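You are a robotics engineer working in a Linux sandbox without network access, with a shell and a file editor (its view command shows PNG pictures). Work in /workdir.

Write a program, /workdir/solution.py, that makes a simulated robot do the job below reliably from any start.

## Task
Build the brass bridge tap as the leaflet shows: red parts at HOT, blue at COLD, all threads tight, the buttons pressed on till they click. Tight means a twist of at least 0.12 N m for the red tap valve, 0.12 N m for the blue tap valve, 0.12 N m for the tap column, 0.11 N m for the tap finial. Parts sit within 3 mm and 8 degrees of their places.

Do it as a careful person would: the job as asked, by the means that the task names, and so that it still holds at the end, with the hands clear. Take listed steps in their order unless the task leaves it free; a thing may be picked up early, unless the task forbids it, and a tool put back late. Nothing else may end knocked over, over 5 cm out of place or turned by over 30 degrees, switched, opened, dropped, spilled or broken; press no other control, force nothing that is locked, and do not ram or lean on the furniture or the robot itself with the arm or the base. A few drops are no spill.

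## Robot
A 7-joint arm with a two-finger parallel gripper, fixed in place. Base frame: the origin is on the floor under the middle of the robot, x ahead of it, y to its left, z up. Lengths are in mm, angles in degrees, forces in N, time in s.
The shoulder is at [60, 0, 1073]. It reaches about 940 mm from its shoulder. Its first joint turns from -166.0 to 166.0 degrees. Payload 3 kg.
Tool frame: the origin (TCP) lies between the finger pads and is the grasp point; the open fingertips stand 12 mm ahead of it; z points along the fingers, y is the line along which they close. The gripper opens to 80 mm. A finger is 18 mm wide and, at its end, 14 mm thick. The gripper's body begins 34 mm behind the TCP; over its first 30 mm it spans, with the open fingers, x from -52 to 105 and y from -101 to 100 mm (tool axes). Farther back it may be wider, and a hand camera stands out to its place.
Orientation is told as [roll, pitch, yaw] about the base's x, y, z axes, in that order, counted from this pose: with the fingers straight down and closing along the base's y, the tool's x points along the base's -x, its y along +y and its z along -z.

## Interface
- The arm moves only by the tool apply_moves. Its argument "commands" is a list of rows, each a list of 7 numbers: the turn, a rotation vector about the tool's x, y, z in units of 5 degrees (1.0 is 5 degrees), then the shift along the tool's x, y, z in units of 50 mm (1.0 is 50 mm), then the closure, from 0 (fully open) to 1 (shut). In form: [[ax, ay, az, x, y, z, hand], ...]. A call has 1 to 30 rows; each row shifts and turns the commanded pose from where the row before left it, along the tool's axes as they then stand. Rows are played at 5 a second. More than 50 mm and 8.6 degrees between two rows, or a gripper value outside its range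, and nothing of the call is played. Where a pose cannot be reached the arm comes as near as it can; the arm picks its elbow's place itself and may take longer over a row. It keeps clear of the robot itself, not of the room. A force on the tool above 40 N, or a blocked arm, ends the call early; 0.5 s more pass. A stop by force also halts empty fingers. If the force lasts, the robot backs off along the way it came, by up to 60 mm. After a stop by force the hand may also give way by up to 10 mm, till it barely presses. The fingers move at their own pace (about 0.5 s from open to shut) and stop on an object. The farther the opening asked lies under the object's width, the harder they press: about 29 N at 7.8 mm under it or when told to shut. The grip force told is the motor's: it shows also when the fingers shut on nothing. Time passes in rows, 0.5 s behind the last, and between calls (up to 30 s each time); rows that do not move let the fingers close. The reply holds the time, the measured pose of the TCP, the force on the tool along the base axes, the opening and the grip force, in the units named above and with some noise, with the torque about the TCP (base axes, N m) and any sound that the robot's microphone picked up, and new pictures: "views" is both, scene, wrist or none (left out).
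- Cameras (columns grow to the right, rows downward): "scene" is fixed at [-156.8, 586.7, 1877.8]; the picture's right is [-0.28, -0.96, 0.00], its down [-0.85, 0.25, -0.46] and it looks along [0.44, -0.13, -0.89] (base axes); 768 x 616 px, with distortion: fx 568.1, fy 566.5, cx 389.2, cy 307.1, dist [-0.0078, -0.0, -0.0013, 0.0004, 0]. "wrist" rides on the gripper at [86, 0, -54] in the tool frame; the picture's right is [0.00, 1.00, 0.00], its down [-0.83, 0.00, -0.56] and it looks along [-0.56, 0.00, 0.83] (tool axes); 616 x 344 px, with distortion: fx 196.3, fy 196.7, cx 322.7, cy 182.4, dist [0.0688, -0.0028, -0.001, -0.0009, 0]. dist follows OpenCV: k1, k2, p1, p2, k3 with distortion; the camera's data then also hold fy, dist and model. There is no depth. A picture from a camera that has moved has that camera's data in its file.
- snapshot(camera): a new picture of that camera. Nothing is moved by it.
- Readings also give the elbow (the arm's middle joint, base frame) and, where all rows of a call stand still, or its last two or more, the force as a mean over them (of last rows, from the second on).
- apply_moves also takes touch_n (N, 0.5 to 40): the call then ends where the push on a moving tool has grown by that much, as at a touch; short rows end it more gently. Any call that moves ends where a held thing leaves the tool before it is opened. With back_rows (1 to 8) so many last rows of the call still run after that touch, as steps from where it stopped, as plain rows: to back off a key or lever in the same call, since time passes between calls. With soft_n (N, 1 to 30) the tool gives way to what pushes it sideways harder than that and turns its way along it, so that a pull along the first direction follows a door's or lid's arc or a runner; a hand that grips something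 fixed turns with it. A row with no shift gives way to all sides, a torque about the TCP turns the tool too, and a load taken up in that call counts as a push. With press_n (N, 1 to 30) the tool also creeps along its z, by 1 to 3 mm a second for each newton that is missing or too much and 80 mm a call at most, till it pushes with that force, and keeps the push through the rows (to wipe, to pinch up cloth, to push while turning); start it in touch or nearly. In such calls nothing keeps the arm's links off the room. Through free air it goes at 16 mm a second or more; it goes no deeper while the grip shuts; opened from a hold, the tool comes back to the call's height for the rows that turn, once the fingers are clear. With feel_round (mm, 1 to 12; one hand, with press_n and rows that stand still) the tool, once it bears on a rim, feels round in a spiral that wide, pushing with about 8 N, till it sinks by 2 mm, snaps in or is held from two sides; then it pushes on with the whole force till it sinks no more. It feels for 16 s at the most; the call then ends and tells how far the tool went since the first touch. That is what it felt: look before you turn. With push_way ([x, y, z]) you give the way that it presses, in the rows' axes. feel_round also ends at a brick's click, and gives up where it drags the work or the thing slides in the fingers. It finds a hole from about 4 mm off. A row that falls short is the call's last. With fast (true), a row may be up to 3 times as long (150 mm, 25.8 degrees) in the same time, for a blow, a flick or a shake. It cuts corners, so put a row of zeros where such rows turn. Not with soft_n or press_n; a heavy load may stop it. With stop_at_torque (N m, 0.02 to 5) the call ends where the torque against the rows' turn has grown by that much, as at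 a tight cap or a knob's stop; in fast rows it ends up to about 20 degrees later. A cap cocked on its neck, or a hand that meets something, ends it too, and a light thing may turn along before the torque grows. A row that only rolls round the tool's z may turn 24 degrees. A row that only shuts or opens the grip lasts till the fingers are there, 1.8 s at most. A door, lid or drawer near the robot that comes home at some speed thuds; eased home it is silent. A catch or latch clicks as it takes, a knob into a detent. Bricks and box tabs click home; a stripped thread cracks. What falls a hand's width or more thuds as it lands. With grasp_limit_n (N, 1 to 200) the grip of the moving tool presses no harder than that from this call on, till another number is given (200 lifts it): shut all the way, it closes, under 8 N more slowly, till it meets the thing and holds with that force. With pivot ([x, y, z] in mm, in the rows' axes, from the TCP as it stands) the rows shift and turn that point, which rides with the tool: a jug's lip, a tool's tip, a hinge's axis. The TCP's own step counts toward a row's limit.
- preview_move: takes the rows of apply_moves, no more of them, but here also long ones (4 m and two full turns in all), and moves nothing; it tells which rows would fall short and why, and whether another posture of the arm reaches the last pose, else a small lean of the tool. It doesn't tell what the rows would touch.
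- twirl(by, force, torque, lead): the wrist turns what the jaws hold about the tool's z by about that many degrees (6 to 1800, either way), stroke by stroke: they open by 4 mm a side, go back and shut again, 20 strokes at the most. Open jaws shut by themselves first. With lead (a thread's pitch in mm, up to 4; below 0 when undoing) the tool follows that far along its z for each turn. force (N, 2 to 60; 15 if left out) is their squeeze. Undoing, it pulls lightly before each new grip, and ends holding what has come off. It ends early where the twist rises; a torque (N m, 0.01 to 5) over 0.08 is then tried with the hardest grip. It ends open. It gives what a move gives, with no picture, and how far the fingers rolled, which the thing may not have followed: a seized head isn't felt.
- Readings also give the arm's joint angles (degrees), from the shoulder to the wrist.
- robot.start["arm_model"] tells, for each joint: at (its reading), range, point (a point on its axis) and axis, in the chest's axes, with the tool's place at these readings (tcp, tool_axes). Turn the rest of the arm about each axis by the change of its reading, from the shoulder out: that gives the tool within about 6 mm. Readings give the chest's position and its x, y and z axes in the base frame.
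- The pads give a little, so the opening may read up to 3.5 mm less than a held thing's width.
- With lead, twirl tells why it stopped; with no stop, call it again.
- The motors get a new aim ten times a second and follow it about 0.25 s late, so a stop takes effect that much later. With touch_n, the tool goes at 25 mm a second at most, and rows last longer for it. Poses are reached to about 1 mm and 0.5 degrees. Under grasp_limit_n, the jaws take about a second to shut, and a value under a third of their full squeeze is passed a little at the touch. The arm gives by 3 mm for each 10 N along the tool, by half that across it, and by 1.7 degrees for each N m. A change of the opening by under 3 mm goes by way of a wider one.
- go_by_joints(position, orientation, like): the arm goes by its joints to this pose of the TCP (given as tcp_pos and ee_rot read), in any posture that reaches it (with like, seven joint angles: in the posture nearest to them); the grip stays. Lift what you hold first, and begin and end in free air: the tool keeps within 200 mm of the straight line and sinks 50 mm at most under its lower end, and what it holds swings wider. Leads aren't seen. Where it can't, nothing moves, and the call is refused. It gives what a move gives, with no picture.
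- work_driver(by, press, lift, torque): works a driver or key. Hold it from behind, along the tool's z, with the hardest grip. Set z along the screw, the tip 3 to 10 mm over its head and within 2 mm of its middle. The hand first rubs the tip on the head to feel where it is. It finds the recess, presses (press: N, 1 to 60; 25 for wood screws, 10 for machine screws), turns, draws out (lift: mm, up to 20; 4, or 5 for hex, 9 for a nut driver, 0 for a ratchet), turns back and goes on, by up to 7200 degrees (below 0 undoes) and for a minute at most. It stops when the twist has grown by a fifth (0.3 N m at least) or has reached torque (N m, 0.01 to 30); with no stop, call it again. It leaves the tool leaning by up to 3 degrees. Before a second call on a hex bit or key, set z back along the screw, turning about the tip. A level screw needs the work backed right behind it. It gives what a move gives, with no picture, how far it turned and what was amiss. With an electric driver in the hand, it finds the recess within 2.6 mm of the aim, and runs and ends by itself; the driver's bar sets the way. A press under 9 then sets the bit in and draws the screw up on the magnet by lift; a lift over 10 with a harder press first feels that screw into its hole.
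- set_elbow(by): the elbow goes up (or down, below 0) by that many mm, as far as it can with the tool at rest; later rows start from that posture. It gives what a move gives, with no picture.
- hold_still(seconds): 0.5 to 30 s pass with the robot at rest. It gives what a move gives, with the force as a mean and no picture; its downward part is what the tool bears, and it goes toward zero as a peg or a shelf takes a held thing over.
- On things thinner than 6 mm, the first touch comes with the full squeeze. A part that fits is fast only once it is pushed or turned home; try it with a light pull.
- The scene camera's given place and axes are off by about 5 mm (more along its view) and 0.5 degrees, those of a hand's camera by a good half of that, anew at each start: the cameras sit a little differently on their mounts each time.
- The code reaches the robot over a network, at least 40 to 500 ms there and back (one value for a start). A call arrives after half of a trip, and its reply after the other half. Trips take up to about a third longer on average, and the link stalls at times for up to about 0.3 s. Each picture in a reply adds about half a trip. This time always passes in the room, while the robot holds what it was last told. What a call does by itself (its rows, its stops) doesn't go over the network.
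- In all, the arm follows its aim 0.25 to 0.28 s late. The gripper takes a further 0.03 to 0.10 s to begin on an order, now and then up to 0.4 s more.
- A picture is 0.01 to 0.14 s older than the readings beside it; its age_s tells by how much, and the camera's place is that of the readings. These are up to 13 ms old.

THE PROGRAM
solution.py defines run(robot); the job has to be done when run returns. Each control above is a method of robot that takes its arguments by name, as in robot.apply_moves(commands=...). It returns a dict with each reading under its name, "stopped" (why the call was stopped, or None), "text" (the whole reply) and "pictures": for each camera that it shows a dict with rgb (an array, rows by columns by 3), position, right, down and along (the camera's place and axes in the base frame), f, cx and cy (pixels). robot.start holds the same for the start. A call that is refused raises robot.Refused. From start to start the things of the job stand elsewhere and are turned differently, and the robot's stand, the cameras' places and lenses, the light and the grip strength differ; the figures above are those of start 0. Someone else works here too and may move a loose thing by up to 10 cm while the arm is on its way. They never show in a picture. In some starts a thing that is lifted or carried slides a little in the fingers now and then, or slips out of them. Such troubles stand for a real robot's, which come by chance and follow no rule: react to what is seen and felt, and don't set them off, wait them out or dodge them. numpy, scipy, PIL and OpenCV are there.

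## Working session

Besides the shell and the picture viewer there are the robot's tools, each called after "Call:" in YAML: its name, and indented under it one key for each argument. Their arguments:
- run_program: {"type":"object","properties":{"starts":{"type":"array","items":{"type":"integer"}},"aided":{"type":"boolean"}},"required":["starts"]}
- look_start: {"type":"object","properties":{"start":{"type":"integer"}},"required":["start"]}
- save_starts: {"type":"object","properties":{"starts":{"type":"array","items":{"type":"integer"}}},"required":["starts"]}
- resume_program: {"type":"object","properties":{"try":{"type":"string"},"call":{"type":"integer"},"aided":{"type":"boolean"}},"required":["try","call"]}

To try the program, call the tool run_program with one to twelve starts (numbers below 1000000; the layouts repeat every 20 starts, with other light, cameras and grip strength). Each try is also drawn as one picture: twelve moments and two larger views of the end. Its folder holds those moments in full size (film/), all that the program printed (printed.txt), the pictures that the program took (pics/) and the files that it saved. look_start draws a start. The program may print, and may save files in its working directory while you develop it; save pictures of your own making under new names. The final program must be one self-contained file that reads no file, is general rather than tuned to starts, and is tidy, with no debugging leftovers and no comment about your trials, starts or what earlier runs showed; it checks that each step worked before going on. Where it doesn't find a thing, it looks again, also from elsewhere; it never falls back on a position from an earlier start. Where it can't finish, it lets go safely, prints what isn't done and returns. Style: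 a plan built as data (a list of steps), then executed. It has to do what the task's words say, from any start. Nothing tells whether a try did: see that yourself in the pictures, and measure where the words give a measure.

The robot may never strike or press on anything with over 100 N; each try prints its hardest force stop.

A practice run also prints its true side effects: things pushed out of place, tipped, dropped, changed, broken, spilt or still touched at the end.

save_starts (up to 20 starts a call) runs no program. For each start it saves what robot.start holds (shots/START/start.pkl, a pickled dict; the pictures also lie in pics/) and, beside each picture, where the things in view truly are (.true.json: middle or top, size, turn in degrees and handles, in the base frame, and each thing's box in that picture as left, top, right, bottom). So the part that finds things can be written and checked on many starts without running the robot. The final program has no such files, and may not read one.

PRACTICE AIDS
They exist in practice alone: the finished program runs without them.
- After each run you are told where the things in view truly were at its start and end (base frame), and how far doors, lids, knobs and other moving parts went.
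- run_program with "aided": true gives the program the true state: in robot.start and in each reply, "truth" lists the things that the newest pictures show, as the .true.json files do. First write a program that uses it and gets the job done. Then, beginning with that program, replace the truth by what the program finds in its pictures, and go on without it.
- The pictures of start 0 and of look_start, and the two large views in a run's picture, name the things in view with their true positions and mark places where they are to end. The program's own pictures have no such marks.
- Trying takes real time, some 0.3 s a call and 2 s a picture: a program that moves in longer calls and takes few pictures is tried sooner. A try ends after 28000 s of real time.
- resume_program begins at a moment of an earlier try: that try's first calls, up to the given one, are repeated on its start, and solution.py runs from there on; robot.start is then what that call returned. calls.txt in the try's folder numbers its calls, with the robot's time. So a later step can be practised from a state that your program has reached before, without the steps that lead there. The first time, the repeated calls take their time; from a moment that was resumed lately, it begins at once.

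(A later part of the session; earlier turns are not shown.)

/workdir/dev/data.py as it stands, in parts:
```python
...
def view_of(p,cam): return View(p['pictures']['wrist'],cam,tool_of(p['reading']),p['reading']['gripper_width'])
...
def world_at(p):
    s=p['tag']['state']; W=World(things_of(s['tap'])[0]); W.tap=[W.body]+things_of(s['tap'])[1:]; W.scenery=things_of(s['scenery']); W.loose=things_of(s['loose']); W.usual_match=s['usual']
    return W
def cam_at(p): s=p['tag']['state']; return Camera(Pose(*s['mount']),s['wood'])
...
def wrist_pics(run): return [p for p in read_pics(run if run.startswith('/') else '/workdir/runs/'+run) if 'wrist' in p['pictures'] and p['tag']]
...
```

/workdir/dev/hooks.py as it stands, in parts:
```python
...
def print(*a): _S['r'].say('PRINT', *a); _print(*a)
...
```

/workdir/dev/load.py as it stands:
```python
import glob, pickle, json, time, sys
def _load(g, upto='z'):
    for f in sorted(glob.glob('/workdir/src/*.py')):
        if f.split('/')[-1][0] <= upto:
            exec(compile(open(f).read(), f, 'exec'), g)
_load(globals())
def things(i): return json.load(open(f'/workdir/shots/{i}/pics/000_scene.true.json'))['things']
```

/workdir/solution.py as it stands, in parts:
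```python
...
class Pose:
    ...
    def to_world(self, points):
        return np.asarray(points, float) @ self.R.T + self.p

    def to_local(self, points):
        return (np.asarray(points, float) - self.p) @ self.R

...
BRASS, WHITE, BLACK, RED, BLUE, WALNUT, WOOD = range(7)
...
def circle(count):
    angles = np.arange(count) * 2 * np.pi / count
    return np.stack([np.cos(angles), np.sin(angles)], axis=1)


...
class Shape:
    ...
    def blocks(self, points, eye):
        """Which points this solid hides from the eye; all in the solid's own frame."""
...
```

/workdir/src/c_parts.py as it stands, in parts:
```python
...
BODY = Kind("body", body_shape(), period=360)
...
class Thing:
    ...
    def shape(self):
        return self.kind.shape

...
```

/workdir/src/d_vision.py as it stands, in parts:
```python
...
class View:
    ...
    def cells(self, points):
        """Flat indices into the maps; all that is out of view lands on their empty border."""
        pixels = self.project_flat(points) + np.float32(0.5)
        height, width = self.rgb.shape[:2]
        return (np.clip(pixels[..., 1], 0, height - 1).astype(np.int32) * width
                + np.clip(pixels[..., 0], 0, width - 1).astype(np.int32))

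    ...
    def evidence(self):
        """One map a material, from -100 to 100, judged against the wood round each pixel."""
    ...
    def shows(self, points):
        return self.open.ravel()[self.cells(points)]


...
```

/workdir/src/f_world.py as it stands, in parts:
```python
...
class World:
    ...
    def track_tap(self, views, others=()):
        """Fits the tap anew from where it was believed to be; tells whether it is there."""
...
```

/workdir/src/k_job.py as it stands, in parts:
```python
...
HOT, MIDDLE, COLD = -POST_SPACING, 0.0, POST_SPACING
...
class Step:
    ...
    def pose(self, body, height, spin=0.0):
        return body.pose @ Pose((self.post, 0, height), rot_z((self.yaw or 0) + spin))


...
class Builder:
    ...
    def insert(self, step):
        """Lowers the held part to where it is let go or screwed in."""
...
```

```bash
cd /workdir && grep -n -B6 -A6 "snap" runs/012_start29/trace.txt | cut -c1-330; grep -h "snap" runs/00*/trace.txt runs/010*/trace.txt | cut -c1-400; cat dev/logrobot.py
cat > tmp/i5.py <<'EOF'
import sys; sys.path.insert(0,'/workdir/dev')
from data import *
for run in sys.argv[1:]:
  for p in wrist_pics(run):
    if p['tag']['by'][0] in('finish','circle_tap') and (p['tag']['step'] or 0)<3:
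        W=world_at(p); v=view_of(p,cam_at(p)); W.tap=[W.body]
        if p['tag']['step'] is not None: W.track_tap([v])
        s=''
        for post in (HOT,MIDDLE,COLD):
            pts=np.vstack([np.c_[circle(16)*r+(post,0),np.full(16,80)] for r in (2.5,5.5,7.5)])
            pts=pts[~BODY.shape.blocks(pts,W.body.pose.to_local(v.eye))]; X=W.body.pose.to_world(pts); X=X[v.shows(X)]
            if len(X)<5: s+='      -           '; continue
            ev=v.evidence.reshape(7,-1)[:,v.cells(X)]
            s+=f' n={len(X)} brass={ev[BRASS].mean():.0f} grey={ev[[WHITE,BLACK]].max(0).mean():.0f} |'
        print(p['n'],p['tag']['step'],s)
EOF
python tmp/i5.py 012_start38 012_start29
```

```text
1:1 snapshot {'camera': 'scene'} 
2-2 apply_ comma=1 t=2.7 p=[430.1,284.1,1187.4] r=[0.0,0.0,0.0] F=[0.1,-0.1,0.2] T=[0.03,0.0,0.02] w=79.9 g=0.1 mean force: [0.01, 0.01, 0.32]
3-3 apply_ comma=9 t=5.2 p=[589.6,82.9,1182.2] r=[0.0,17.9,8.7] F=[-0.7,-0.8,-0.2] T=[0.03,0.0,-0.01] w=79.9 g=0.2
4:4 snapshot {'camera': 'wrist'} 
5-5 apply_ comma=8 t=7.9 p=[504.4,299.1,1181.4] r=[-0.2,18.1,33.8] F=[-0.1,0.8,0.5] T=[0.01,0.01,0.01] w=79.9 g=0.1
6:6 snapshot {'camera': 'wrist'} 
7-7 apply_ comma=8 t=10.6 p=[334.9,455.6,1183.6] r=[0.2,17.8,59.0] F=[-0.9,0.3,-0.4] T=[0.0,-0.04,0.0] w=79.9 g=0.1
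8:8 snapshot {'camera': 'wrist'} 
9-9 apply_ comma=8 t=13.3 p=[116.2,530.9,1183.5] r=[0.2,18.4,84.0] F=[0.8,-0.5,-0.1] T=[-0.02,0.01,0.02] w=79.9 g=0.0
10:10 snapshot {'camera': 'wrist'} 
11-11 apply_ comma=8 t=16.0 p=[-113.7,506.3,1180.9] r=[-0.4,17.6,109.0] F=[0.2,-1.0,0.3] T=[0.02,-0.03,-0.01] w=79.9 g=0.0
12:12 snapshot {'camera': 'wrist'} 
13-13 apply_ comma=21 t=21.4 p=[625.5,212.7,1174.9] r=[-1.9,24.8,-165.5] F=[-0.2,1.5,0.8] T=[-0.01,-0.01,-0.02] w=79.9 g=0.1
14:14 snapshot {'camera': 'wrist'} 
15-15 apply_ comma=9 t=24.3 p=[477.1,440.6,1177.4] r=[-2.5,24.9,-139.7] F=[-0.3,0.6,0.3] T=[-0.01,0.01,0.01] w=79.9 g=0.2
16:16 snapshot {'camera': 'wrist'} 
17-17 apply_ comma=9 t=27.1 p=[241.6,577.2,1172.3] r=[-2.2,24.9,-113.8] F=[0.5,0.3,1.3] T=[-0.01,-0.01,-0.01] w=79.9 g=0.0
18:18 snapshot {'camera': 'wrist'} 
19-19 apply_ comma=9 t=30.0 p=[-30.1,597.2,1174.6] r=[-2.3,25.0,-87.5] F=[-0.5,0.0,0.2] T=[-0.01,0.0,0.0] w=79.9 g=0.1
20:20 snapshot {'camera': 'wrist'} 
21-# < locate_tap body c=[383.8,530.9,950.4] tilt=0 err=[-0.2,-0.1,1.4] truetilt=0 cpu=3.1
22-21 apply_ comma=12 t=44.5 p=[379.1,526.9,1119.1] r=[-0.3,0.1,-131.3] F=[0.3,-0.2,0.0] T=[-0.03,-0.02,0.02] w=79.9 g=0.1
23:22 snapshot {'camera': 'wrist'} 
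24-23 apply_ comma=14 t=48.4 p=[376.7,533.4,1120.2] r=[0.2,0.2,148.5] F=[0.1,0.4,0.1] T=[0.0,0.02,0.02] w=79.9 g=0.1
25:24 snapshot {'camera': 'wrist'} 
26-25 apply_ comma=15 t=52.5 p=[387.9,536.6,1118.4] r=[0.1,0.1,58.9] F=[0.2,-0.2,-0.4] T=[0.0,0.02,0.03] w=79.9 g=0.0
27:26 snapshot {'camera': 'wrist'} 
28-27 apply_ comma=14 t=56.5 p=[390.2,529.6,1120.4] r=[0.2,-0.1,-21.4] F=[0.3,-0.3,0.8] T=[-0.03,0.0,-0.01] w=79.9 g=0.1
29:28 snapshot {'camera': 'wrist'} 
30-29 apply_ comma=11 t=60.2 p=[384.1,529.6,1035.5] r=[0.0,0.4,48.5] F=[-0.3,0.4,-0.1] T=[-0.01,0.03,0.01] w=0.0 g=25.2
31-30 apply_ comma=16 touch=3 t=63.4 p=[385.0,530.3,1006.6] r=[-0.2,-0.2,48.3] F=[0.4,0.1,0.8] T=[0.01,-0.02,0.0] w=0.0 g=24.9 stopped in row 12: the force on the tool changed by as much as was asked; the commanded pose now lies on the row's line, as far along as the tool got
32-31 apply_ comma=6 press=3 t=65.3 p=[384.8,530.3,1006.6] r=[-0.2,-0.3,48.3] F=[2.6,-0.7,2.7] T=[-0.02,0.01,-0.02] w=0.0 g=25.2 mean force: [1.97, -0.19, 2.81]
33-32 apply_ comma=3 t=66.6 p=[384.5,530.5,1033.9] r=[0.2,0.1,48.3] F=[-0.7,0.1,0.2] T=[0.01,-0.03,0.01] w=0.0 g=24.4
34-# < feel_height 904.3000000000001 cpu=0.1
35-# < calibrate 0.45 body c=[384.8,530.8,949.3] tilt=0 err=[0.8,-0.2,0.3] truetilt=0 mount=[3.2,-0.8,-0.1] cpu=5.2
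36-# < survey missing=[] spots=692 cpu=52.4
37-# > carry_out ======== 0 seat at HOT t=66.6 cpu=54
38-33 apply_ comma=10 t=99.3 p=[309.1,733.8,972.6] r=[0.0,0.2,101.7] F=[0.2,-0.1,0.7] T=[0.0,0.05,0.02] w=79.7 g=0.0
39:34 snapshot {'camera': 'wrist'} 
40-35 apply_ comma=13 t=103.1 p=[304.6,739.5,971.9] r=[0.1,-0.1,25.5] F=[-0.1,0.2,-0.2] T=[0.0,0.0,0.0] w=79.7 g=0.1
41:36 snapshot {'camera': 'wrist'} 
42-# < inspect seat c=[310.,740.8,910.3] tilt=0 err=[1.,0.8,0.3] truetilt=0 cpu=1.5
43-# > pick seat cost=3.2 open=32 lean=0
44-37 apply_ comma=1 t=105.9 p=[309.6,741.6,951.2] r=[0.0,-0.1,23.4] F=[-0.3,0.7,0.9] T=[-0.01,-0.01,-0.01] w=32.2 g=0.1
45-38 apply_ comma=4 touch=4 t=107.6 p=[309.8,739.2,928.8] r=[0.1,-0.1,23.4] F=[0.3,-0.3,-0.7] T=[0.02,-0.02,0.01] w=32.2 g=0.1
46-39 apply_ comma=3 touch=4 t=109.0 p=[310.0,741.2,922.4] r=[0.0,0.0,22.9] F=[-0.5,0.4,0.9] T=[0.01,-0.03,0.0] w=32.2 g=0.1
47-40 apply_ comma=2 t=110.3 p=[310.0,741.3,922.0] r=[0.0,0.0,22.9] F=[-0.1,-0.1,0.2] T=[0.0,-0.01,-0.03] w=16.2 g=33.9 mean force: [-0.03, 0.07, 0.36]
48-41 apply_ comma=5 t=112.0 p=[310.1,740.7,967.1] r=[0.0,0.0,22.9] F=[-0.1,-0.4,-0.2] T=[0.0,-0.02,0.02] w=16.2 g=34.2
49-# < pick held p=[0.2,0.,18.1] tilt=[0.,0.,0.] w=16.2 cpu=0.1
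50-42 apply_ comma=7 t=114.3 p=[321.4,588.2,1034.0] r=[0.0,0.3,33.3] F=[0.1,-0.8,0.9] T=[0.02,0.0,0.05] w=16.2 g=33.9
51:43 snapshot {'camera': 'wrist'} 
52-# < measure_held held p=[-0.4,0.,18.2] tilt=[0.,0.,0.] cpu=0.1
53-# < track_tap True p=[385.,531.3,904.3] yaw=-41.99 cpu=0.1
54-44 apply_ comma=4 touch=4 t=116.4 p=[322.6,588.2,1016.7] r=[-0.3,0.0,32.8] F=[0.3,0.1,-0.2] T=[0.03,-0.03,-0.01] w=16.2 g=34.2
55-45 apply_ comma=2 t=117.6 p=[321.3,588.2,1017.1] r=[0.4,0.0,33.3] F=[-0.4,-0.2,0.1] T=[0.0,0.0,0.01] w=16.2 g=33.7
56-46 apply_ comma=2 t=118.7 p=[321.7,587.3,1016.8] r=[-0.3,0.0,32.8] F=[-0.2,0.2,0.4] T=[-0.03,-0.01,0.04] w=16.2 g=33.8
57-47 apply_ comma=2 t=119.8 p=[321.4,588.3,1016.8] r=[0.1,0.0,33.1] F=[-0.6,-0.3,0.5] T=[0.01,-0.05,0.01] w=16.2 g=33.9
58-48 apply_ comma=5 touch=10 t=121.5 p=[321.1,588.2,1006.4] r=[0.0,0.0,33.1] F=[0.3,-0.9,1.0] T=[0.0,-0.02,0.02] w=16.2 g=33.8
59-# < foot_height 83.9 cpu=0.0
60-# < foot_height 83.9 cpu=0.0
61-49 apply_ comma=2 t=122.8 p=[321.1,588.2,1006.4] r=[0.0,0.0,33.1] F=[0.2,-0.6,0.1] T=[-0.04,-0.01,-0.02] w=25.1 g=0.0 mean force: [-0.07, -0.12, 0.45]
62-50 apply_ comma=5 t=124.5 p=[321.1,587.9,1036.7] r=[0.0,0.0,33.1] F=[-1.0,-0.3,-0.2] T=[-0.02,0.0,0.0] w=25.1 g=0.0
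63:51 snapshot {'camera': 'wrist'} 
64-# > carry_out ======== 1 seat at COLD t=124.5 cpu=57
65-52 apply_ comma=8 t=128.2 p=[191.5,668.2,995.5] r=[0.0,-0.2,-8.5] F=[0.4,-0.8,-0.2] T=[0.0,0.02,0.03] w=80.2 g=0.1
66:53 snapshot {'camera': 'wrist'} 
67-54 apply_ comma=6 t=130.5 p=[146.8,604.9,988.7] r=[0.3,-0.1,18.1] F=[-0.5,1.3,-0.5] T=[-0.01,0.05,-0.02] w=80.2 g=0.0
68:55 snapshot {'camera': 'wrist'} 
69-56 apply_ comma=6 t=135.1 p=[137.0,453.6,967.5] r=[17.6,-9.7,17.9] F=[-0.4,0.3,-0.5] T=[-0.01,0.0,-0.02] w=80.2 g=0.1
70:57 snapshot {'camera': 'wrist'} 
71-58 apply_ comma=5 t=137.2 p=[154.8,553.6,979.4] r=[-0.2,0.1,19.6] F=[-0.2,0.2,0.3] T=[-0.01,0.01,-0.02] w=80.2 g=0.1
72:59 snapshot {'camera': 'wrist'} 
73-# > find_tap 
74-60 apply_ comma=7 t=140.3 p=[281.9,490.2,1089.9] r=[17.4,-10.0,-3.1] F=[0.3,-0.5,0.1] T=[0.02,0.0,-0.03] w=80.2 g=0.1
75:61 snapshot {'camera': 'wrist'} 
76-62 apply_ comma=7 t=142.8 p=[406.4,583.5,1152.0] r=[20.0,0.3,-31.3] F=[-0.3,0.1,-0.6] T=[-0.03,0.02,0.0] w=80.2 g=0.0
77:63 snapshot {'camera': 'wrist'} 
78-# < track_tap True p=[384.9,530.7,904.3] yaw=-41.78 cpu=0.3
79-64 apply_ comma=9 t=147.4 p=[194.9,668.2,993.7] r=[0.1,-0.2,-8.8] F=[-0.5,-0.3,0.3] T=[-0.02,0.03,0.02] w=80.2 g=0.0
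80:65 snapshot {'camera': 'wrist'} 
81-66 apply_ comma=6 t=149.7 p=[145.9,606.4,991.1] r=[-0.1,0.0,18.2] F=[-0.7,0.3,-0.3] T=[0.01,-0.03,-0.02] w=80.2 g=0.1
82:67 snapshot {'camera': 'wrist'} 
83-# < inspect None cpu=8.3
84-68 apply_ comma=7 t=155.5 p=[206.0,413.9,980.4] r=[-0.1,0.0,18.1] F=[0.2,-0.1,-0.2] T=[0.0,0.0,0.0] w=80.2 g=0.1
85:69 snapshot {'camera': 'wrist'} 
86-70 apply_ comma=5 t=157.6 p=[146.3,467.5,969.4] r=[0.0,0.4,1.1] F=[0.6,0.6,0.0] T=[-0.01,-0.02,0.01] w=80.2 g=0.1
87:71 snapshot {'camera': 'wrist'} 
88-# < inspect None cpu=1.4
89-72 apply_ comma=6 t=161.3 p=[172.2,517.9,970.1] r=[20.0,-0.4,-8.7] F=[-0.4,-0.6,0.9] T=[-0.01,-0.01,-0.01] w=80.2 g=0.0
90:73 snapshot {'camera': 'wrist'} 
91-74 apply_ comma=5 t=163.4 p=[145.8,608.6,989.5] r=[0.1,0.2,-8.6] F=[-0.4,0.1,-0.2] T=[0.05,0.01,-0.01] w=80.2 g=0.3
92:75 snapshot {'camera': 'wrist'} 
93-# < inspect seat c=[152.5,606.8,928.3] tilt=0 err=[1.5,-0.2,0.3] truetilt=0 cpu=1.6
94-# > pick seat cost=3.2 open=32 lean=0
95-76 apply_ comma=1 t=165.8 p=[152.6,606.6,970.0] r=[0.2,-0.3,-5.1] F=[0.0,0.7,-0.5] T=[-0.01,0.04,0.0] w=32.2 g=0.0
96-77 apply_ comma=4 touch=4 t=167.5 p=[153.1,606.8,946.8] r=[0.1,0.2,-5.1] F=[0.5,0.0,-0.7] T=[0.04,0.01,0.01] w=32.2 g=0.0
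97-78 apply_ comma=3 touch=4 t=168.8 p=[152.3,606.8,938.9] r=[-0.4,0.2,-5.1] F=[-0.4,0.5,0.1] T=[0.0,0.02,0.0] w=32.2 g=0.1
98-79 apply_ comma=2 t=170.2 p=[152.3,606.8,938.9] r=[-0.4,0.2,-5.1] F=[0.4,-0.7,0.0] T=[0.0,-0.01,0.0] w=16.4 g=33.6 mean force: [-0.05, -0.01, 0.05]
99-80 apply_ comma=5 t=171.9 p=[153.8,605.9,983.9] r=[-0.3,0.3,-5.1] F=[0.1,-0.1,-0.9] T=[0.02,0.0,0.0] w=16.4 g=34.1
100-# < pick held p=[-0.3,0.,16.6] tilt=[0.,0.,0.] w=16.4 cpu=0.1
101-81 apply_ comma=10 t=174.8 p=[447.9,475.6,1032.3] r=[0.1,-0.2,-26.5] F=[0.1,0.4,0.4] T=[0.0,-0.04,0.0] w=16.4 g=34.1
102:82 snapshot {'camera': 'wrist'} 
103-# < measure_held held p=[-0.9,0.,17.] tilt=[0.,0.,0.] cpu=0.1
104-# < track_tap True p=[385.2,530.3,904.3] yaw=-41.65 cpu=0.1
105-83 apply_ comma=4 touch=4 t=176.9 p=[446.4,473.9,1016.6] r=[0.1,-0.3,-26.5] F=[0.8,-0.2,-0.3] T=[0.01,0.03,0.01] w=16.4 g=34.0
106-84 apply_ comma=2 t=178.0 p=[448.4,474.6,1014.7] r=[-0.1,0.2,-27.0] F=[0.2,0.0,-0.5] T=[0.03,0.0,-0.01] w=16.4 g=33.9
107-85 apply_ comma=2 t=179.1 p=[448.8,474.3,1015.8] r=[-0.1,0.2,-26.5] F=[0.2,0.9,0.5] T=[0.02,0.02,0.01] w=16.4 g=34.5
108-86 apply_ comma=2 t=180.2 p=[447.4,473.7,1015.5] r=[0.1,-0.3,-26.5] F=[0.4,0.9,-0.1] T=[0.01,0.02,-0.01] w=16.4 g=33.8
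109-87 apply_ comma=5 touch=10 t=182.0 p=[448.1,474.3,1008.8] r=[0.0,0.2,-27.1] F=[0.9,-0.5,0.7] T=[0.04,0.07,-0.01] w=16.4 g=34.3
110-# < foot_height 87.5 cpu=0.0
111-# < foot_height 87.5 cpu=0.0
112-88 apply_ comma=2 t=183.3 p=[447.7,475.2,1006.8] r=[-0.2,0.2,-27.1] F=[0.6,-0.5,0.1] T=[0.0,0.01,-0.01] w=25.6 g=0.0 mean force: [0.34, -0.62, -0.07]
113-89 apply_ comma=5 t=185.0 p=[447.7,473.8,1036.6] r=[-0.2,0.2,-27.1] F=[0.9,-0.7,0.1] T=[0.0,-0.04,0.03] w=25.6 g=0.0
114:90 snapshot {'camera': 'wrist'} 
115-# > carry_out ======== 2 red valve at HOT t=185.0 cpu=70
116-91 apply_ comma=7 t=188.3 p=[281.3,581.1,1020.3] r=[0.0,0.0,7.8] F=[0.4,-0.4,0.1] T=[0.01,-0.06,-0.02] w=80.1 g=0.0
117:92 snapshot {'camera': 'wrist'} 
118-93 apply_ comma=7 t=190.8 p=[247.2,486.9,1015.3] r=[0.1,-0.1,37.5] F=[-0.2,0.1,-0.8] T=[0.0,0.01,0.0] w=80.1 g=0.0
119:94 snapshot {'camera': 'wrist'} 
120-# < inspect red valve c=[268.2,501.1,933.2] tilt=0 err=[1.2,0.1,0.2] truetilt=0 cpu=2.1
121-# > pick red valve cost=4.5 open=40 lean=0
122-95 apply_ comma=2 t=193.9 p=[270.0,501.9,963.2] r=[0.1,0.1,37.9] F=[0.4,0.7,0.9] T=[0.0,-0.01,0.01] w=40.0 g=0.1
123-96 apply_ comma=4 touch=4 t=195.6 p=[267.8,500.9,937.9] r=[-0.3,-0.3,37.9] F=[0.4,0.5,-0.8] T=[0.02,-0.01,0.0] w=40.0 g=0.1
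124-97 apply_ comma=2 touch=4 t=196.7 p=[267.2,501.3,932.0] r=[0.0,0.0,37.9] F=[0.2,0.0,0.5] T=[0.04,-0.01,-0.02] w=40.0 g=0.2
125-98 apply_ comma=2 t=197.9 p=[268.3,501.0,933.2] r=[0.0,0.0,37.9] F=[-0.2,0.1,0.7] T=[-0.02,-0.02,0.0] w=40.0 g=0.0
126-99 apply_ comma=2 t=199.2 p=[268.3,501.0,933.0] r=[0.0,0.1,37.9] F=[-0.2,-0.9,1.0] T=[0.01,0.0,0.03] w=21.0 g=34.1 mean force: [-0.36, 0.09, 0.5]
127-100 apply_ comma=5 t=200.9 p=[267.7,501.0,977.0] r=[0.0,0.0,37.9] F=[-0.4,0.0,-0.3] T=[0.01,-0.02,0.0] w=21.0 g=34.7
128-# < pick held p=[-0.,0.,28.9] tilt=[0.,0.,0.] w=21.0 cpu=0.1
129-101 apply_ comma=6 t=203.0 p=[322.1,586.9,1044.6] r=[0.2,0.1,48.4] F=[0.1,-1.2,-0.8] T=[-0.01,0.0,0.01] w=21.0 g=33.8
130:102 snapshot {'camera': 'wrist'} 
131-# < measure_held held p=[1.,-0.,27.9] tilt=[0.,0.,0.] cpu=0.2
132-# < track_tap True p=[385.4,531.1,904.3] yaw=-41.99 cpu=0.1
133-103 apply_ comma=5 touch=4 t=205.3 p=[322.7,589.1,1027.0] r=[0.1,0.1,47.9] F=[-0.1,-0.1,-0.2] T=[0.0,-0.03,-0.04] w=21.0 g=34.5
134-104 apply_ comma=2 t=206.4 p=[323.2,588.0,1025.8] r=[-0.2,-0.2,47.9] F=[0.5,-0.3,0.1] T=[0.0,-0.03,0.02] w=21.0 g=33.8
135-105 apply_ comma=2 t=207.5 p=[323.3,588.0,1025.9] r=[0.2,0.1,48.4] F=[-0.5,1.0,0.0] T=[-0.01,0.0,0.01] w=21.0 g=34.4
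136-106 apply_ comma=2 t=208.6 p=[323.3,589.0,1026.6] r=[-0.3,-0.2,47.9] F=[0.5,-0.6,-1.1] T=[0.0,0.01,-0.01] w=21.0 g=33.7
--
141-109 apply_ comma=2 t=217.5 p=[321.7,587.4,1020.2] r=[0.2,0.1,-91.4] F=[0.5,-0.6,0.1] T=[0.02,0.02,-0.01] w=30.1 g=0.1 mean force: [-0.27, 0.0, -0.24]
142-110 apply_ comma=1 t=218.5 p=[322.6,588.3,1021.6] r=[0.1,0.1,-91.5] F=[0.0,0.6,0.0] T=[-0.03,0.02,0.01] w=30.1 g=0.1
143-111 apply_ comma=2 t=219.7 p=[322.4,588.1,1019.9] r=[0.0,0.0,-91.5] F=[0.2,0.2,0.0] T=[0.04,-0.01,-0.02] w=30.1 g=0.1
144-112 twirl by=1800 force=15 torqu=0.2 lead=2.0 t=285.2 p=[321.1,588.3,1016.2] r=[-0.7,0.4,-71.3] F=[-0.7,0.6,0.8] T=[0.0,-0.03,0.0] w=34.8 g=0.0 mean force: [0.38, 0.53, -0.05] fingers rolled: 880.0 strokes: 6
145-113 twirl by=1800 force=15 torqu=0.2 lead=2.0 t=307.1 p=[321.6,588.3,1015.5] r=[0.8,-0.3,108.1] F=[-0.8,-1.0,-0.5] T=[-0.03,-0.03,-0.03] w=34.8 g=0.1 mean force: [-0.23, 0.04, 0.33] fingers rolled: 41.0 strokes: 2 stopped: the twist at the wrist rose to the torque asked for
146-114 apply_ comma=5 t=308.8 p=[321.7,588.9,1046.3] r=[0.8,-0.3,108.1] F=[-0.4,-0.2,-0.5] T=[-0.01,-0.02,0.02] w=34.8 g=0.0
147:115 snapshot {'camera': 'wrist'} 
148-# > carry_out ======== 3 blue valve at COLD t=308.8 cpu=73
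149-116 apply_ comma=9 t=312.3 p=[245.3,470.4,1019.3] r=[-0.1,0.2,59.8] F=[1.1,-1.5,0.7] T=[-0.01,0.01,0.0] w=79.7 g=0.1
150:117 snapshot {'camera': 'wrist'} 
151-118 apply_ comma=6 t=314.6 p=[298.3,389.9,1015.9] r=[0.2,-0.1,82.5] F=[-0.4,0.3,0.2] T=[-0.05,-0.02,0.03] w=79.7 g=0.0
152:119 snapshot {'camera': 'wrist'} 
153-# < inspect blue valve c=[301.1,413.,933.2] tilt=0 err=[1.1,0.,0.2] truetilt=0 cpu=2.3
154-# > pick blue valve cost=3.8 open=40 lean=0
155-120 apply_ comma=2 t=317.9 p=[303.2,413.4,962.2] r=[-0.3,-0.2,82.9] F=[0.4,0.4,-0.1] T=[-0.01,0.01,0.01] w=39.6 g=0.1
156-121 apply_ comma=4 touch=4 t=319.6 p=[299.7,413.7,939.2] r=[0.3,-0.2,82.9] F=[0.7,-0.6,0.5] T=[-0.01,-0.01,-0.03] w=39.6 g=0.1
157-122 apply_ comma=3 touch=4 t=320.9 p=[300.7,411.6,931.8] r=[-0.2,0.3,82.9] F=[-0.2,1.2,0.8] T=[0.01,0.03,0.0] w=39.6 g=0.0
158-123 apply_ comma=2 t=322.1 p=[301.1,413.8,930.9] r=[-0.3,0.3,82.9] F=[-0.7,0.4,0.4] T=[-0.01,0.02,-0.01] w=39.6 g=0.0
159-124 apply_ comma=2 t=323.4 p=[300.9,413.9,930.7] r=[0.0,0.0,82.9] F=[0.6,-0.9,0.2] T=[0.0,-0.01,-0.01] w=21.1 g=33.8 mean force: [-0.03, 0.03, -0.08]
160-125 apply_ comma=5 t=325.1 p=[300.9,413.6,975.4] r=[0.0,0.0,82.9] F=[0.3,0.4,-1.0] T=[0.02,-0.01,-0.02] w=21.1 g=34.3
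161-# < pick held p=[0.6,0.,26.6] tilt=[0.,0.,0.] w=21.1 cpu=0.1
162-126 apply_ comma=7 t=327.4 p=[449.3,475.0,1043.6] r=[-0.3,-0.2,92.7] F=[0.1,-1.0,0.0] T=[-0.01,-0.01,0.03] w=21.1 g=33.7
163:127 snapshot {'camera': 'wrist'} 
164-# < measure_held held p=[0.5,-0.,26.2] tilt=[0.,0.,0.] cpu=0.1
165-# < track_tap True p=[384.7,531.9,904.3] yaw=-42.23 cpu=0.1
166-128 apply_ comma=5 touch=4 t=329.6 p=[447.0,474.6,1025.1] r=[0.3,0.2,92.7] F=[0.2,0.1,-0.8] T=[0.0,0.01,-0.01] w=21.1 g=34.4
167-129 apply_ comma=2 t=330.8 p=[447.2,475.9,1024.0] r=[0.3,0.2,92.7] F=[0.4,0.0,-0.1] T=[0.03,-0.01,-0.01] w=21.1 g=34.2
168-130 apply_ comma=2 t=331.9 p=[447.9,474.9,1024.3] r=[-0.3,-0.2,93.2] F=[-1.2,0.1,-0.7] T=[0.0,0.01,0.01] w=21.1 g=33.9
< truncated lines 166-557 >
...68-410 apply_ comma=9 t=1005.7 p=[540.6,557.0,1079.4] r=[0.0,-0.2,58.1] F=[-0.7,0.2,0.4] T=[0.02,0.03,0.01] w=80.2 g=0.0
569:411 snapshot {'camera': 'wrist'} 
570-# > find_tap 
571-412 apply_ comma=7 t=1008.8 p=[451.2,415.1,1110.8] r=[-0.1,-19.8,58.1] F=[-0.3,-0.6,-0.3] T=[0.03,-0.02,0.0] w=80.2 g=0.0
572:413 snapshot {'camera': 'wrist'} 
573-414 apply_ comma=8 t=1011.6 p=[253.9,535.0,1109.1] r=[0.0,-20.1,58.4] F=[0.2,-0.2,-1.1] T=[0.05,-0.01,0.0] w=80.2 g=0.1
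574:415 snapshot {'camera': 'wrist'} 
575-# < track_tap True p=[387.6,530.2,904.3] yaw=-42.28 cpu=0.5
576-# < inspect spout c=[447.,621.5,929.1] tilt=10 err=[1.,-0.5,0.1] truetilt=10 cpu=3.7
577-# > shift spout
578-# PRINT spout at the middle post: there is no way to grasp the spout
579-416 apply_ comma=7 t=1018.1 p=[347.9,676.3,1078.4] r=[0.0,0.0,58.3] F=[-0.1,0.7,-0.3] T=[0.02,-0.02,-0.01] w=80.2 g=0.0
580:417 snapshot {'camera': 'wrist'} 
581-418 apply_ comma=8 t=1020.7 p=[540.3,556.8,1081.2] r=[0.1,0.0,57.9] F=[0.2,0.2,0.3] T=[0.0,-0.02,0.01] w=80.2 g=0.1
582:419 snapshot {'camera': 'wrist'} 
583-# < inspect spout c=[447.2,621.6,928.8] tilt=10 err=[1.2,-0.4,-0.2] truetilt=10 cpu=2.6
584-# > shift spout
585-# PRINT spout at the middle post: there is no way to grasp the spout
586-420 apply_ comma=2 t=1025.7 p=[539.3,557.0,1080.0] r=[0.1,-0.1,57.9] F=[0.6,0.0,-0.3] T=[0.0,0.02,-0.02] w=80.2 g=0.0
587:421 snapshot {'camera': 'wrist'} 
588-422 apply_ comma=8 t=1028.6 p=[346.1,674.1,1077.0] r=[0.1,0.0,58.3] F=[-0.3,0.4,-0.5] T=[0.01,-0.02,0.01] w=80.2 g=0.0
589:423 snapshot {'camera': 'wrist'} 
590-# > find_tap 
591-424 apply_ comma=7 t=1031.7 p=[256.4,540.2,1111.5] r=[0.0,-20.0,58.1] F=[-0.5,-0.5,-0.5] T=[0.01,0.01,0.01] w=80.2 g=0.1
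592:425 snapshot {'camera': 'wrist'} 
593-426 apply_ comma=8 t=1034.4 p=[453.7,415.3,1111.6] r=[-0.1,-19.9,58.3] F=[0.9,0.1,0.4] T=[-0.02,-0.02,-0.01] w=80.2 g=0.0
594:427 snapshot {'camera': 'wrist'} 
595-# < track_tap True p=[387.6,530.4,904.3] yaw=-42.23 cpu=0.4
596-# < inspect spout c=[447.2,621.7,928.7] tilt=11 err=[1.2,-0.3,-0.3] truetilt=10 cpu=3.3
597-# > shift spout
598-# PRINT spout at the middle post: there is no way to grasp the spout
599-428 apply_ comma=7 t=1040.5 p=[539.5,556.2,1076.5] r=[-0.2,0.0,58.2] F=[-0.4,-0.4,0.5] T=[-0.01,-0.02,0.02] w=80.2 g=0.0
600:429 snapshot {'camera': 'wrist'} 
601-430 apply_ comma=8 t=1044.0 p=[349.2,676.2,1080.5] r=[0.2,0.1,58.1] F=[-0.7,-0.1,0.6] T=[0.04,0.0,0.01] w=80.2 g=0.0
602:431 snapshot {'camera': 'wrist'} 
603-# > find_tap 
604-432 apply_ comma=7 t=1047.0 p=[253.7,537.3,1110.2] r=[-0.3,-20.0,58.4] F=[-0.2,0.7,0.5] T=[0.0,0.01,0.02] w=80.2 g=0.1
605:433 snapshot {'camera': 'wrist'} 
606-434 apply_ comma=8 t=1050.5 p=[455.2,416.5,1108.9] r=[-0.1,-19.9,58.5] F=[0.0,0.6,-0.3] T=[-0.01,0.0,0.01] w=80.2 g=0.0
607:435 snapshot {'camera': 'wrist'} 
608-# < track_tap True p=[387.5,530.4,904.3] yaw=-42.19 cpu=0.4
609-# < inspect spout c=[446.8,621.6,929.3] tilt=10 err=[0.8,-0.4,0.3] truetilt=10 cpu=3.5
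610-# > shift spout
611-# PRINT spout at the middle post: there is no way to grasp the spout
612-436 apply_ comma=7 t=1056.8 p=[539.2,557.4,1080.6] r=[0.2,-0.1,58.0] F=[-0.3,1.6,0.4] T=[-0.01,0.02,0.01] w=80.2 g=0.1
613:437 snapshot {'camera': 'wrist'} 
614-438 apply_ comma=8 t=1060.3 p=[348.8,676.5,1079.4] r=[0.2,-0.1,58.0] F=[0.2,0.3,-0.4] T=[0.03,-0.02,0.03] w=80.2 g=0.1
615:439 snapshot {'camera': 'wrist'} 
616-# < inspect spout c=[446.9,621.6,929.3] tilt=10 err=[0.9,-0.4,0.3] truetilt=10 cpu=2.1
617-# > shift spout
618-# PRINT spout at the middle post: there is no way to grasp the spout
619-440 apply_ comma=2 t=1064.6 p=[347.5,675.7,1080.6] r=[0.0,0.3,58.0] F=[-0.3,0.2,0.4] T=[-0.01,0.03,0.04] w=80.2 g=0.1
620:441 snapshot {'camera': 'wrist'} 
621-442 apply_ comma=8 t=1067.4 p=[539.2,555.1,1081.5] r=[-0.1,-0.3,58.2] F=[0.2,0.0,0.7] T=[-0.02,0.0,0.0] w=80.2 g=0.1
622:443 snapshot {'camera': 'wrist'} 
623-# < inspect spout c=[447.,621.5,929.3] tilt=10 err=[1.,-0.5,0.3] truetilt=10 cpu=2.5
624-# > shift spout
625-# PRINT spout at the middle post: there is no way to grasp the spout
626-444 apply_ comma=2 t=1072.9 p=[539.6,556.6,1080.2] r=[-0.1,-0.3,58.3] F=[0.2,0.6,0.5] T=[0.03,-0.02,-0.04] w=80.2 g=0.0
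627:445 snapshot {'camera': 'wrist'} 
628-446 apply_ comma=8 t=1075.6 p=[346.9,676.7,1080.8] r=[0.0,0.3,58.1] F=[0.0,-0.3,0.1] T=[0.01,0.02,0.01] w=80.2 g=0.0
629:447 snapshot {'camera': 'wrist'} 
630-# < inspect spout c=[447.,621.7,929.] tilt=10 err=[1.,-0.3,-0.] truetilt=10 cpu=2.4
631-# > shift spout
632-# PRINT spout at the middle post: there is no way to grasp the spout
633-448 apply_ comma=2 t=1080.8 p=[348.3,676.3,1079.9] r=[0.0,0.3,58.1] F=[-0.3,-0.4,-1.6] T=[0.0,0.02,0.02] w=80.2 g=0.1
634:449 snapshot {'camera': 'wrist'} 
635-450 apply_ comma=8 t=1084.3 p=[540.0,556.9,1078.4] r=[0.0,0.3,58.1] F=[0.2,0.8,0.1] T=[-0.02,0.01,-0.01] w=80.2 g=0.0
636:451 snapshot {'camera': 'wrist'} 
637-# < inspect spout c=[447.,621.4,929.] tilt=10 err=[1.,-0.6,0.] truetilt=10 cpu=2.8
638-# > shift spout
639-# PRINT spout at the middle post: there is no way to grasp the spout
640-# Traceback (most recent call last):
641-  File "solution.py", line 2086, in run
642-    _plain_run(r)
2 snapshot {'camera': 'wrist'} 
4 snapshot {'camera': 'wrist'} 
6 snapshot {'camera': 'wrist'} 
8 snapshot {'camera': 'wrist'} 
10 snapshot {'camera': 'wrist'} 
13 snapshot {'camera': 'wrist'} 
15 snapshot {'camera': 'wrist'} 
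26 snapshot {'camera': 'wrist'} 
32 snapshot {'camera': 'wrist'} 
37 snapshot {'camera': 'wrist'} 
39 snapshot {'camera': 'wrist'} 
41 snapshot {'camera': 'wrist'} 
43 snapshot {'camera': 'wrist'} 
45 snapshot {'camera': 'wrist'} 
56 snapshot {'camera': 'wrist'} 
62 snapshot {'camera': 'wrist'} 
67 snapshot {'camera': 'wrist'} 
69 snapshot {'camera': 'wrist'} 
71 snapshot {'camera': 'wrist'} 
73 snapshot {'camera': 'wrist'} 
75 snapshot {'camera': 'wrist'} 
87 snapshot {'camera': 'wrist'} 
93 snapshot {'camera': 'wrist'} 
95 snapshot {'camera': 'wrist'} 
97 snapshot {'camera': 'wrist'} 
99 snapshot {'camera': 'wrist'} 
101 snapshot {'camera': 'wrist'} 
3 snapshot {'camera': 'wrist'} 
5 snapshot {'camera': 'wrist'} 
17 snapshot {'camera': 'wrist'} 
23 snapshot {'camera': 'wrist'} 
25 snapshot {'camera': 'wrist'} 
27 snapshot {'camera': 'wrist'} 
30 snapshot {'camera': 'wrist'} 
33 snapshot {'camera': 'wrist'} 
35 snapshot {'camera': 'wrist'} 
49 snapshot {'camera': 'wrist'} 
55 snapshot {'camera': 'wrist'} 
57 snapshot {'camera': 'wrist'} 
60 snapshot {'camera': 'wrist'} 
62 snapshot {'camera': 'wrist'} 
64 snapshot {'camera': 'wrist'} 
74 snapshot {'camera': 'wrist'} 
80 snapshot {'camera': 'wrist'} 
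82 snapshot {'camera': 'wrist'} 
85 snapshot {'camera': 'wrist'} 
87 snapshot {'camera': 'wrist'} 
89 snapshot {'camera': 'wrist'} 
102 snapshot {'camera': 'wrist'} 
107 snapshot {'camera': 'wrist'} 
109 snapshot {'camera': 'wrist'} 
112 snapshot {'camera': 'wrist'} 
114 snapshot {'camera': 'wrist'} 
116 snapshot {'camera': 'wrist'} 
129 snapshot {'camera': 'wrist'} 
131 snapshot {'camera': 'wrist'} 
133 snapshot {'camera': 'wrist'} 
136 snapshot {'camera': 'wrist'} 
138 snapshot {'camera': 'wrist'} 
140 snapshot {'camera': 'wrist'} 
153 snapshot {'camera': 'wrist'} 
157 snapshot {'camera': 'wrist'} 
159 snapshot {'camera': 'wrist'} 
162 snapshot {'camera': 'wrist'} 
169 apply_ comma=13 touch=5 t=584.4 p=[684.6,23.9,1065.5] r=[-0.3,0.1,10.3] F=[0.5,0.5,0.2] T=[-0.02,-0.01,0.05] w=0.0 g=15.2 heard: snap stopped in row 10: the force on the tool changed by as much as was asked; the commanded pose now lies on the row's line, as far along as the tool got
176 snapshot {'camera': 'wrist'} 
178 snapshot {'camera': 'wrist'} 
180 snapshot {'camera': 'wrist'} 
191 snapshot {'camera': 'wrist'} 
197 snapshot {'camera': 'wrist'} 
198 apply_ comma=10 touch=5 t=632.2 p=[672.0,192.9,1052.4] r=[-0.1,-0.1,9.8] F=[-0.1,-0.9,-0.2] T=[0.06,-0.01,0.0] w=20.4 g=21.8 heard: snap stopped in row 7: the force on the tool changed by as much as was asked; the commanded pose now lies on the row's line, as far along as the tool got
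199 snapshot {'camera': 'wrist'} 
202 snapshot {'camera': 'wrist'} 
214 snapshot {'camera': 'wrist'} 
2 snapshot {'camera': 'wrist'} 
4 snapshot {'camera': 'wrist'} 
11 snapshot {'camera': 'wrist'} 
2 snapshot {'camera': 'wrist'} 
4 snapshot {'camera': 'wrist'} 
6 snapshot {'camera': 'wrist'} 
8 snapshot {'camera': 'wrist'} 
10 snapshot {'camera': 'wrist'} 
12 snapshot {'camera': 'wrist'} 
14 snapshot {'camera': 'wrist'} 
23 snapshot {'camera': 'wrist'} 
25 snapshot {'camera': 'wrist'} 
27 snapshot {'camera': 'wrist'} 
32 snapshot {'camera': 'wrist'} 
34 snapshot {'camera': 'wrist'} 
44 snapshot {'camera': 'wrist'} 
46 snapshot {'camera': 'wrist'} 
48 snapshot {'camera': 'wrist'} 
53 snapshot {'camera': 'wrist'} 
55 snapshot {'camera': 'wrist'} 
65 snapshot {'camera': 'wrist'} 
67 snapshot {'camera': 'wrist'} 
69 snapshot {'camera': 'wrist'} 
2 snapshot {'camera': 'wrist'} 
4 snapshot {'camera': 'wrist'} 
6 snapshot {'camera': 'wrist'} 
8 snapshot {'camera': 'wrist'} 
10 snapshot {'camera': 'wrist'} 
12 snapshot {'camera': 'wrist'} 
14 snapshot {'camera': 'wrist'} 
24 snapshot {'camera': 'wrist'} 
26 snapshot {'camera': 'wrist'} 
28 snapshot {'camera': 'wrist'} 
33 snapshot {'camera': 'wrist'} 
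35 snapshot {'camera': 'wrist'} 
45 snapshot {'camera': 'wrist'} 
47 snapshot {'camera': 'wrist'} 
49 snapshot {'camera': 'wrist'} 
54 snapshot {'camera': 'wrist'} 
56 snapshot {'camera': 'wrist'} 
66 snapshot {'camera': 'wrist'} 
68 snapshot {'camera': 'wrist'} 
70 snapshot {'camera': 'wrist'} 
2 snapshot {'camera': 'wrist'} 
4 snapshot {'camera': 'wrist'} 
6 snapshot {'camera': 'wrist'} 
8 snapshot {'camera': 'wrist'} 
10 snapshot {'camera': 'wrist'} 
12 snapshot {'camera': 'wrist'} 
14 snapshot {'camera': 'wrist'} 
27 snapshot {'camera': 'wrist'} 
33 snapshot {'camera': 'wrist'} 
35 snapshot {'camera': 'wrist'} 
37 snapshot {'camera': 'wrist'} 
40 snapshot {'camera': 'wrist'} 
42 snapshot {'camera': 'wrist'} 
44 snapshot {'camera': 'wrist'} 
51 snapshot {'camera': 'wrist'} 
57 snapshot {'camera': 'wrist'} 
59 snapshot {'camera': 'wrist'} 
62 snapshot {'camera': 'wrist'} 
64 snapshot {'camera': 'wrist'} 
66 snapshot {'camera': 'wrist'} 
68 snapshot {'camera': 'wrist'} 
77 snapshot {'camera': 'wrist'} 
79 snapshot {'camera': 'wrist'} 
81 snapshot {'camera': 'wrist'} 
85 snapshot {'camera': 'wrist'} 
87 snapshot {'camera': 'wrist'} 
90 snapshot {'camera': 'wrist'} 
92 snapshot {'camera': 'wrist'} 
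94 snapshot {'camera': 'wrist'} 
107 snapshot {'camera': 'wrist'} 
112 snapshot {'camera': 'wrist'} 
114 snapshot {'camera': 'wrist'} 
117 snapshot {'camera': 'wrist'} 
119 snapshot {'camera': 'wrist'} 
121 snapshot {'camera': 'wrist'} 
132 snapshot {'camera': 'wrist'} 
135 snapshot {'camera': 'wrist'} 
137 snapshot {'camera': 'wrist'} 
139 snapshot {'camera': 'wrist'} 
142 snapshot {'camera': 'wrist'} 
4 snapshot {'camera': 'wrist'} 
6 snapshot {'camera': 'wrist'} 
14 snapshot {'camera': 'wrist'} 
82 snapshot {'camera': 'wrist'} 
84 snapshot {'camera': 'wrist'} 
87 snapshot {'camera': 'wrist'} 
89 snapshot {'camera': 'wrist'} 
91 snapshot {'camera': 'wrist'} 
93 snapshot {'camera': 'wrist'} 
101 snapshot {'camera': 'wrist'} 
105 snapshot {'camera': 'wrist'} 
107 snapshot {'camera': 'wrist'} 
110 snapshot {'camera': 'wrist'} 
154 snapshot {'camera': 'wrist'} 
156 snapshot {'camera': 'wrist'} 
158 snapshot {'camera': 'wrist'} 
161 snapshot {'camera': 'wrist'} 
163 snapshot {'camera': 'wrist'} 
165 snapshot {'camera': 'wrist'} 
179 snapshot {'camera': 'wrist'} 
185 snapshot {'camera': 'wrist'} 
187 snapshot {'camera': 'wrist'} 
190 snapshot {'camera': 'wrist'} 
192 snapshot {'camera': 'wrist'} 
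194 snapshot {'camera': 'wrist'} 
208 snapshot {'camera': 'wrist'} 
213 snapshot {'camera': 'wrist'} 
215 snapshot {'camera': 'wrist'} 
217 snapshot {'camera': 'wrist'} 
220 snapshot {'camera': 'wrist'} 
import pickle, time, numpy as np
STD=('time','tcp_pos','ee_rot','force:','ft_torque','gripper_width','finger_force','joint angles','elbow','chest','joints allow','truth','stops so far')
class Logged:
    """Practice only: writes every call to trace.txt and keeps the pictures."""
    def __init__(s,robot,keep=True):
        s.robot=robot; s.start=robot.start; s.Refused=robot.Refused; s.f=open('trace.txt','w',buffering=1); s.n=0; s.last=robot.start; s.truth={}
        s.pics=open('pics.pkl','wb') if keep else None; s.tag=''; s.t0=time.time(); s.seen=robot.start.get('truth')
    def say(s,*a): print('#',*a,file=s.f)
    def __getattr__(s,name):
        def call(**kw):
            r=getattr(s.robot,name)(**kw); s.n+=1
            if r.get('truth'): s.seen=r['truth']
            opts={k:(v if k!='commands' else len(v)) for k,v in kw.items()}
            if 'tcp_pos' in r:
                s.last=r; extra=[l for l in r['text'].split('\n') if not l.startswith(STD)]
                print(s.n,name[:6],*(f'{k[:5]}={v}' for k,v in opts.items()),f"t={r['time']} p={r['tcp_pos']} r={r['ee_rot']} F={r['force']} T={r['ft_torque']} w={r['gripper_width']} g={r['finger_force']}".replace(', ',','),*extra,file=s.f)
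            else: print(s.n,name,opts,r['text'][:200] if name!='snapshot' else '',file=s.f)
            if s.pics and r.get('pictures'):
                pickle.dump(dict(n=s.n,tag=s.tag,pictures=r['pictures'],truth=r.get('truth'),reading={k:v for k,v in s.last.items() if k not in('pictures','truth')}),s.pics); s.pics.flush()
            return r
        return call
def read_pics(path):
    out=[]
    with open(path+'/pics.pkl','rb') as f:
        while True:
            try: out.append(pickle.load(f))
            except EOFError: return out
def which(robot):
    for i in range(20):
        s=pickle.load(open(f'/workdir/shots/{i}/start.pkl','rb'))
        if np.linalg.norm(np.array(s['tcp_pos'])-robot.start['tcp_pos'])<3: return i
23 None  n=34 brass=100 grey=-9 | n=42 brass=100 grey=-14 | n=34 brass=100 grey=-25 |
25 None  n=48 brass=100 grey=-8 | n=40 brass=100 grey=-9 | n=22 brass=100 grey=-9 |
27 None  n=35 brass=100 grey=0 | n=41 brass=100 grey=-6 | n=32 brass=100 grey=-1 |
29 None  n=22 brass=100 grey=0 | n=37 brass=100 grey=0 | n=48 brass=100 grey=0 |
57 0       -            n=25 brass=100 grey=-2 |      -           
76 1       -                 -            n=22 brass=-49 grey=38 |
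100 2  n=24 brass=100 grey=0 | n=35 brass=100 grey=0 |      -           
22 None  n=33 brass=97 grey=-5 | n=41 brass=100 grey=-2 | n=34 brass=100 grey=0 |
24 None  n=21 brass=99 grey=-3 | n=40 brass=100 grey=0 | n=48 brass=100 grey=0 |
26 None  n=33 brass=65 grey=-2 | n=42 brass=100 grey=-10 | n=33 brass=100 grey=-11 |
28 None  n=48 brass=100 grey=-1 | n=41 brass=100 grey=-9 | n=23 brass=100 grey=-1 |
51 0  n=24 brass=-46 grey=15 | n=8 brass=100 grey=0 |      -           
90 1       -            n=47 brass=100 grey=0 | n=25 brass=-39 grey=3 |
115 2  n=29 brass=100 grey=0 | n=41 brass=100 grey=-0 |      -           
```

```bash
cd /workdir && grep -h "feel_" runs/0*/trace.txt | grep -v feel_height | sed 's/ p=.*g=[0-9.]*//; s/mean force: \[[^]]*\]//' | cut -c1-260 | head -14; grep -h "foot_height" runs/012*/trace.txt | awk '{printf "%s ",$4}'
```

```text
29 apply_ comma=10 press=5 feel_=2 t=168.4  the tool went since the first touch: [-0.5, 0.0, 0.0] stopped in row 10: it sank and bears again, or is held from two sides; the commanded pose is now the measured one
# (0, 0) [ 0.2 -0.3  1.2] {'press_n': 5, 'feel_round': 2} -> [ -0.3  -0.3 161.3] [1.5, 0.1, 0.9] 26.2 stopped in row 10: it sank and bears again, or is held from two sides; the commanded pose is now the measured one
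39 apply_ comma=10 press=5 feel_=2 t=189.6  the tool went since the first touch: [0.1, -0.3, -37.1] stopped in row 10: it sank and bears again, or is held from two sides; the commanded pose is now the measured one
# (1, 0) [ 0.  -0.1 -0.1] {'press_n': 5, 'feel_round': 2} -> [  0.4  -0.9 161.2] [-0.2, 0.3, -0.1] 26.2 stopped in row 10: it sank and bears again, or is held from two sides; the commanded pose is now the measured one
53 apply_ comma=10 press=5 feel_=2 t=221.2  the tool went since the first touch: [0.1, -0.4, 0.0] stopped in row 10: it sank and bears again, or is held from two sides; the commanded pose is now the measured one
# (0, -1) [-0.2  0.3 -0.1] {'press_n': 5, 'feel_round': 2} -> [-1.000e-01 -1.400e+00  1.611e+02] [-3.4, -0.7, 0.1] 26.2 stopped in row 10: it sank and bears again, or is held from two sides; the commanded pose is now the measured one
65 apply_ comma=10 press=5 feel_=2 t=245.4  the tool went since the first touch: [0.6, 0.8, -37.8] stopped in row 10: it sank and bears again, or is held from two sides; the commanded pose is now the measured one
# (-1.5, 0) [-0.4  0.1 -0.5] {'press_n': 5, 'feel_round': 2} -> [ -0.3  -0.8 161.2] [-0.4, 0.6, 1.7] 26.2 stopped in row 10: it sank and bears again, or is held from two sides; the commanded pose is now the measured one
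79 apply_ comma=10 press=5 feel_=2 t=266.9  the tool went since the first touch: [2.0, 0.0, -7.7] stopped in row 10: it sank and bears again, or is held from two sides; the commanded pose is now the measured one
# (0, 2) [-0.2  0.2 -0.8] {'press_n': 5, 'feel_round': 2} -> [-1.000e-01 -2.000e-01  1.899e+02] [0.8, 0.5, 0.9] 26.3 stopped in row 10: it sank and bears again, or is held from two sides; the commanded pose is now the measured one
120 apply_ comma=10 press=5 feel_=2 t=350.7  the tool went since the first touch: [0.3, 0.7, -1.9] stopped in row 10: it sank and bears again, or is held from two sides; the commanded pose is now the measured one
# (0, 0) [ 0.1  0.1 -0.4] {'press_n': 5, 'feel_round': 2} -> [ -1.6   0.4 153.8] [-4.7, -0.4, -0.2] 15.4 stopped in row 10: it sank and bears again, or is held from two sides; the commanded pose is now the measured one
135 apply_ comma=10 press=5 feel_=2 t=401.3  the tool went since the first touch: [-0.1, -0.3, -0.6]
# (1, 0) [-0.3 -0.1  0.1] {'press_n': 5, 'feel_round': 2} -> [  1.1  -0.  153.3] [8.0, 0.7, 3.3] 15.4 the tool went since the first touch: [-0.1, -0.3, -0.6]
83.9 83.9 87.5 87.5 88.4 88.4 87.9 87.9 91.6 91.6 115.4 115.4 90.6 116.8 116.8 117.1 117.1 137.4 137.4 137.4 137.4 138.0 131.1 134.1 134.1 87.7 87.7 206.9 206.9 206.9 206.9 197.3 191.1 191.1 196.5 155.6 83.9 83.9 85.7 85.7 88.5 88.5 87.5 87.5 108.0 108.0 79.2 109.1 109.1 108.0 108.0 110.1 109.7 109.7 105.1 105.0 105.0 89.9 89.9 135.2 135.2 135.2 135.2 136.0 113.0 
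```

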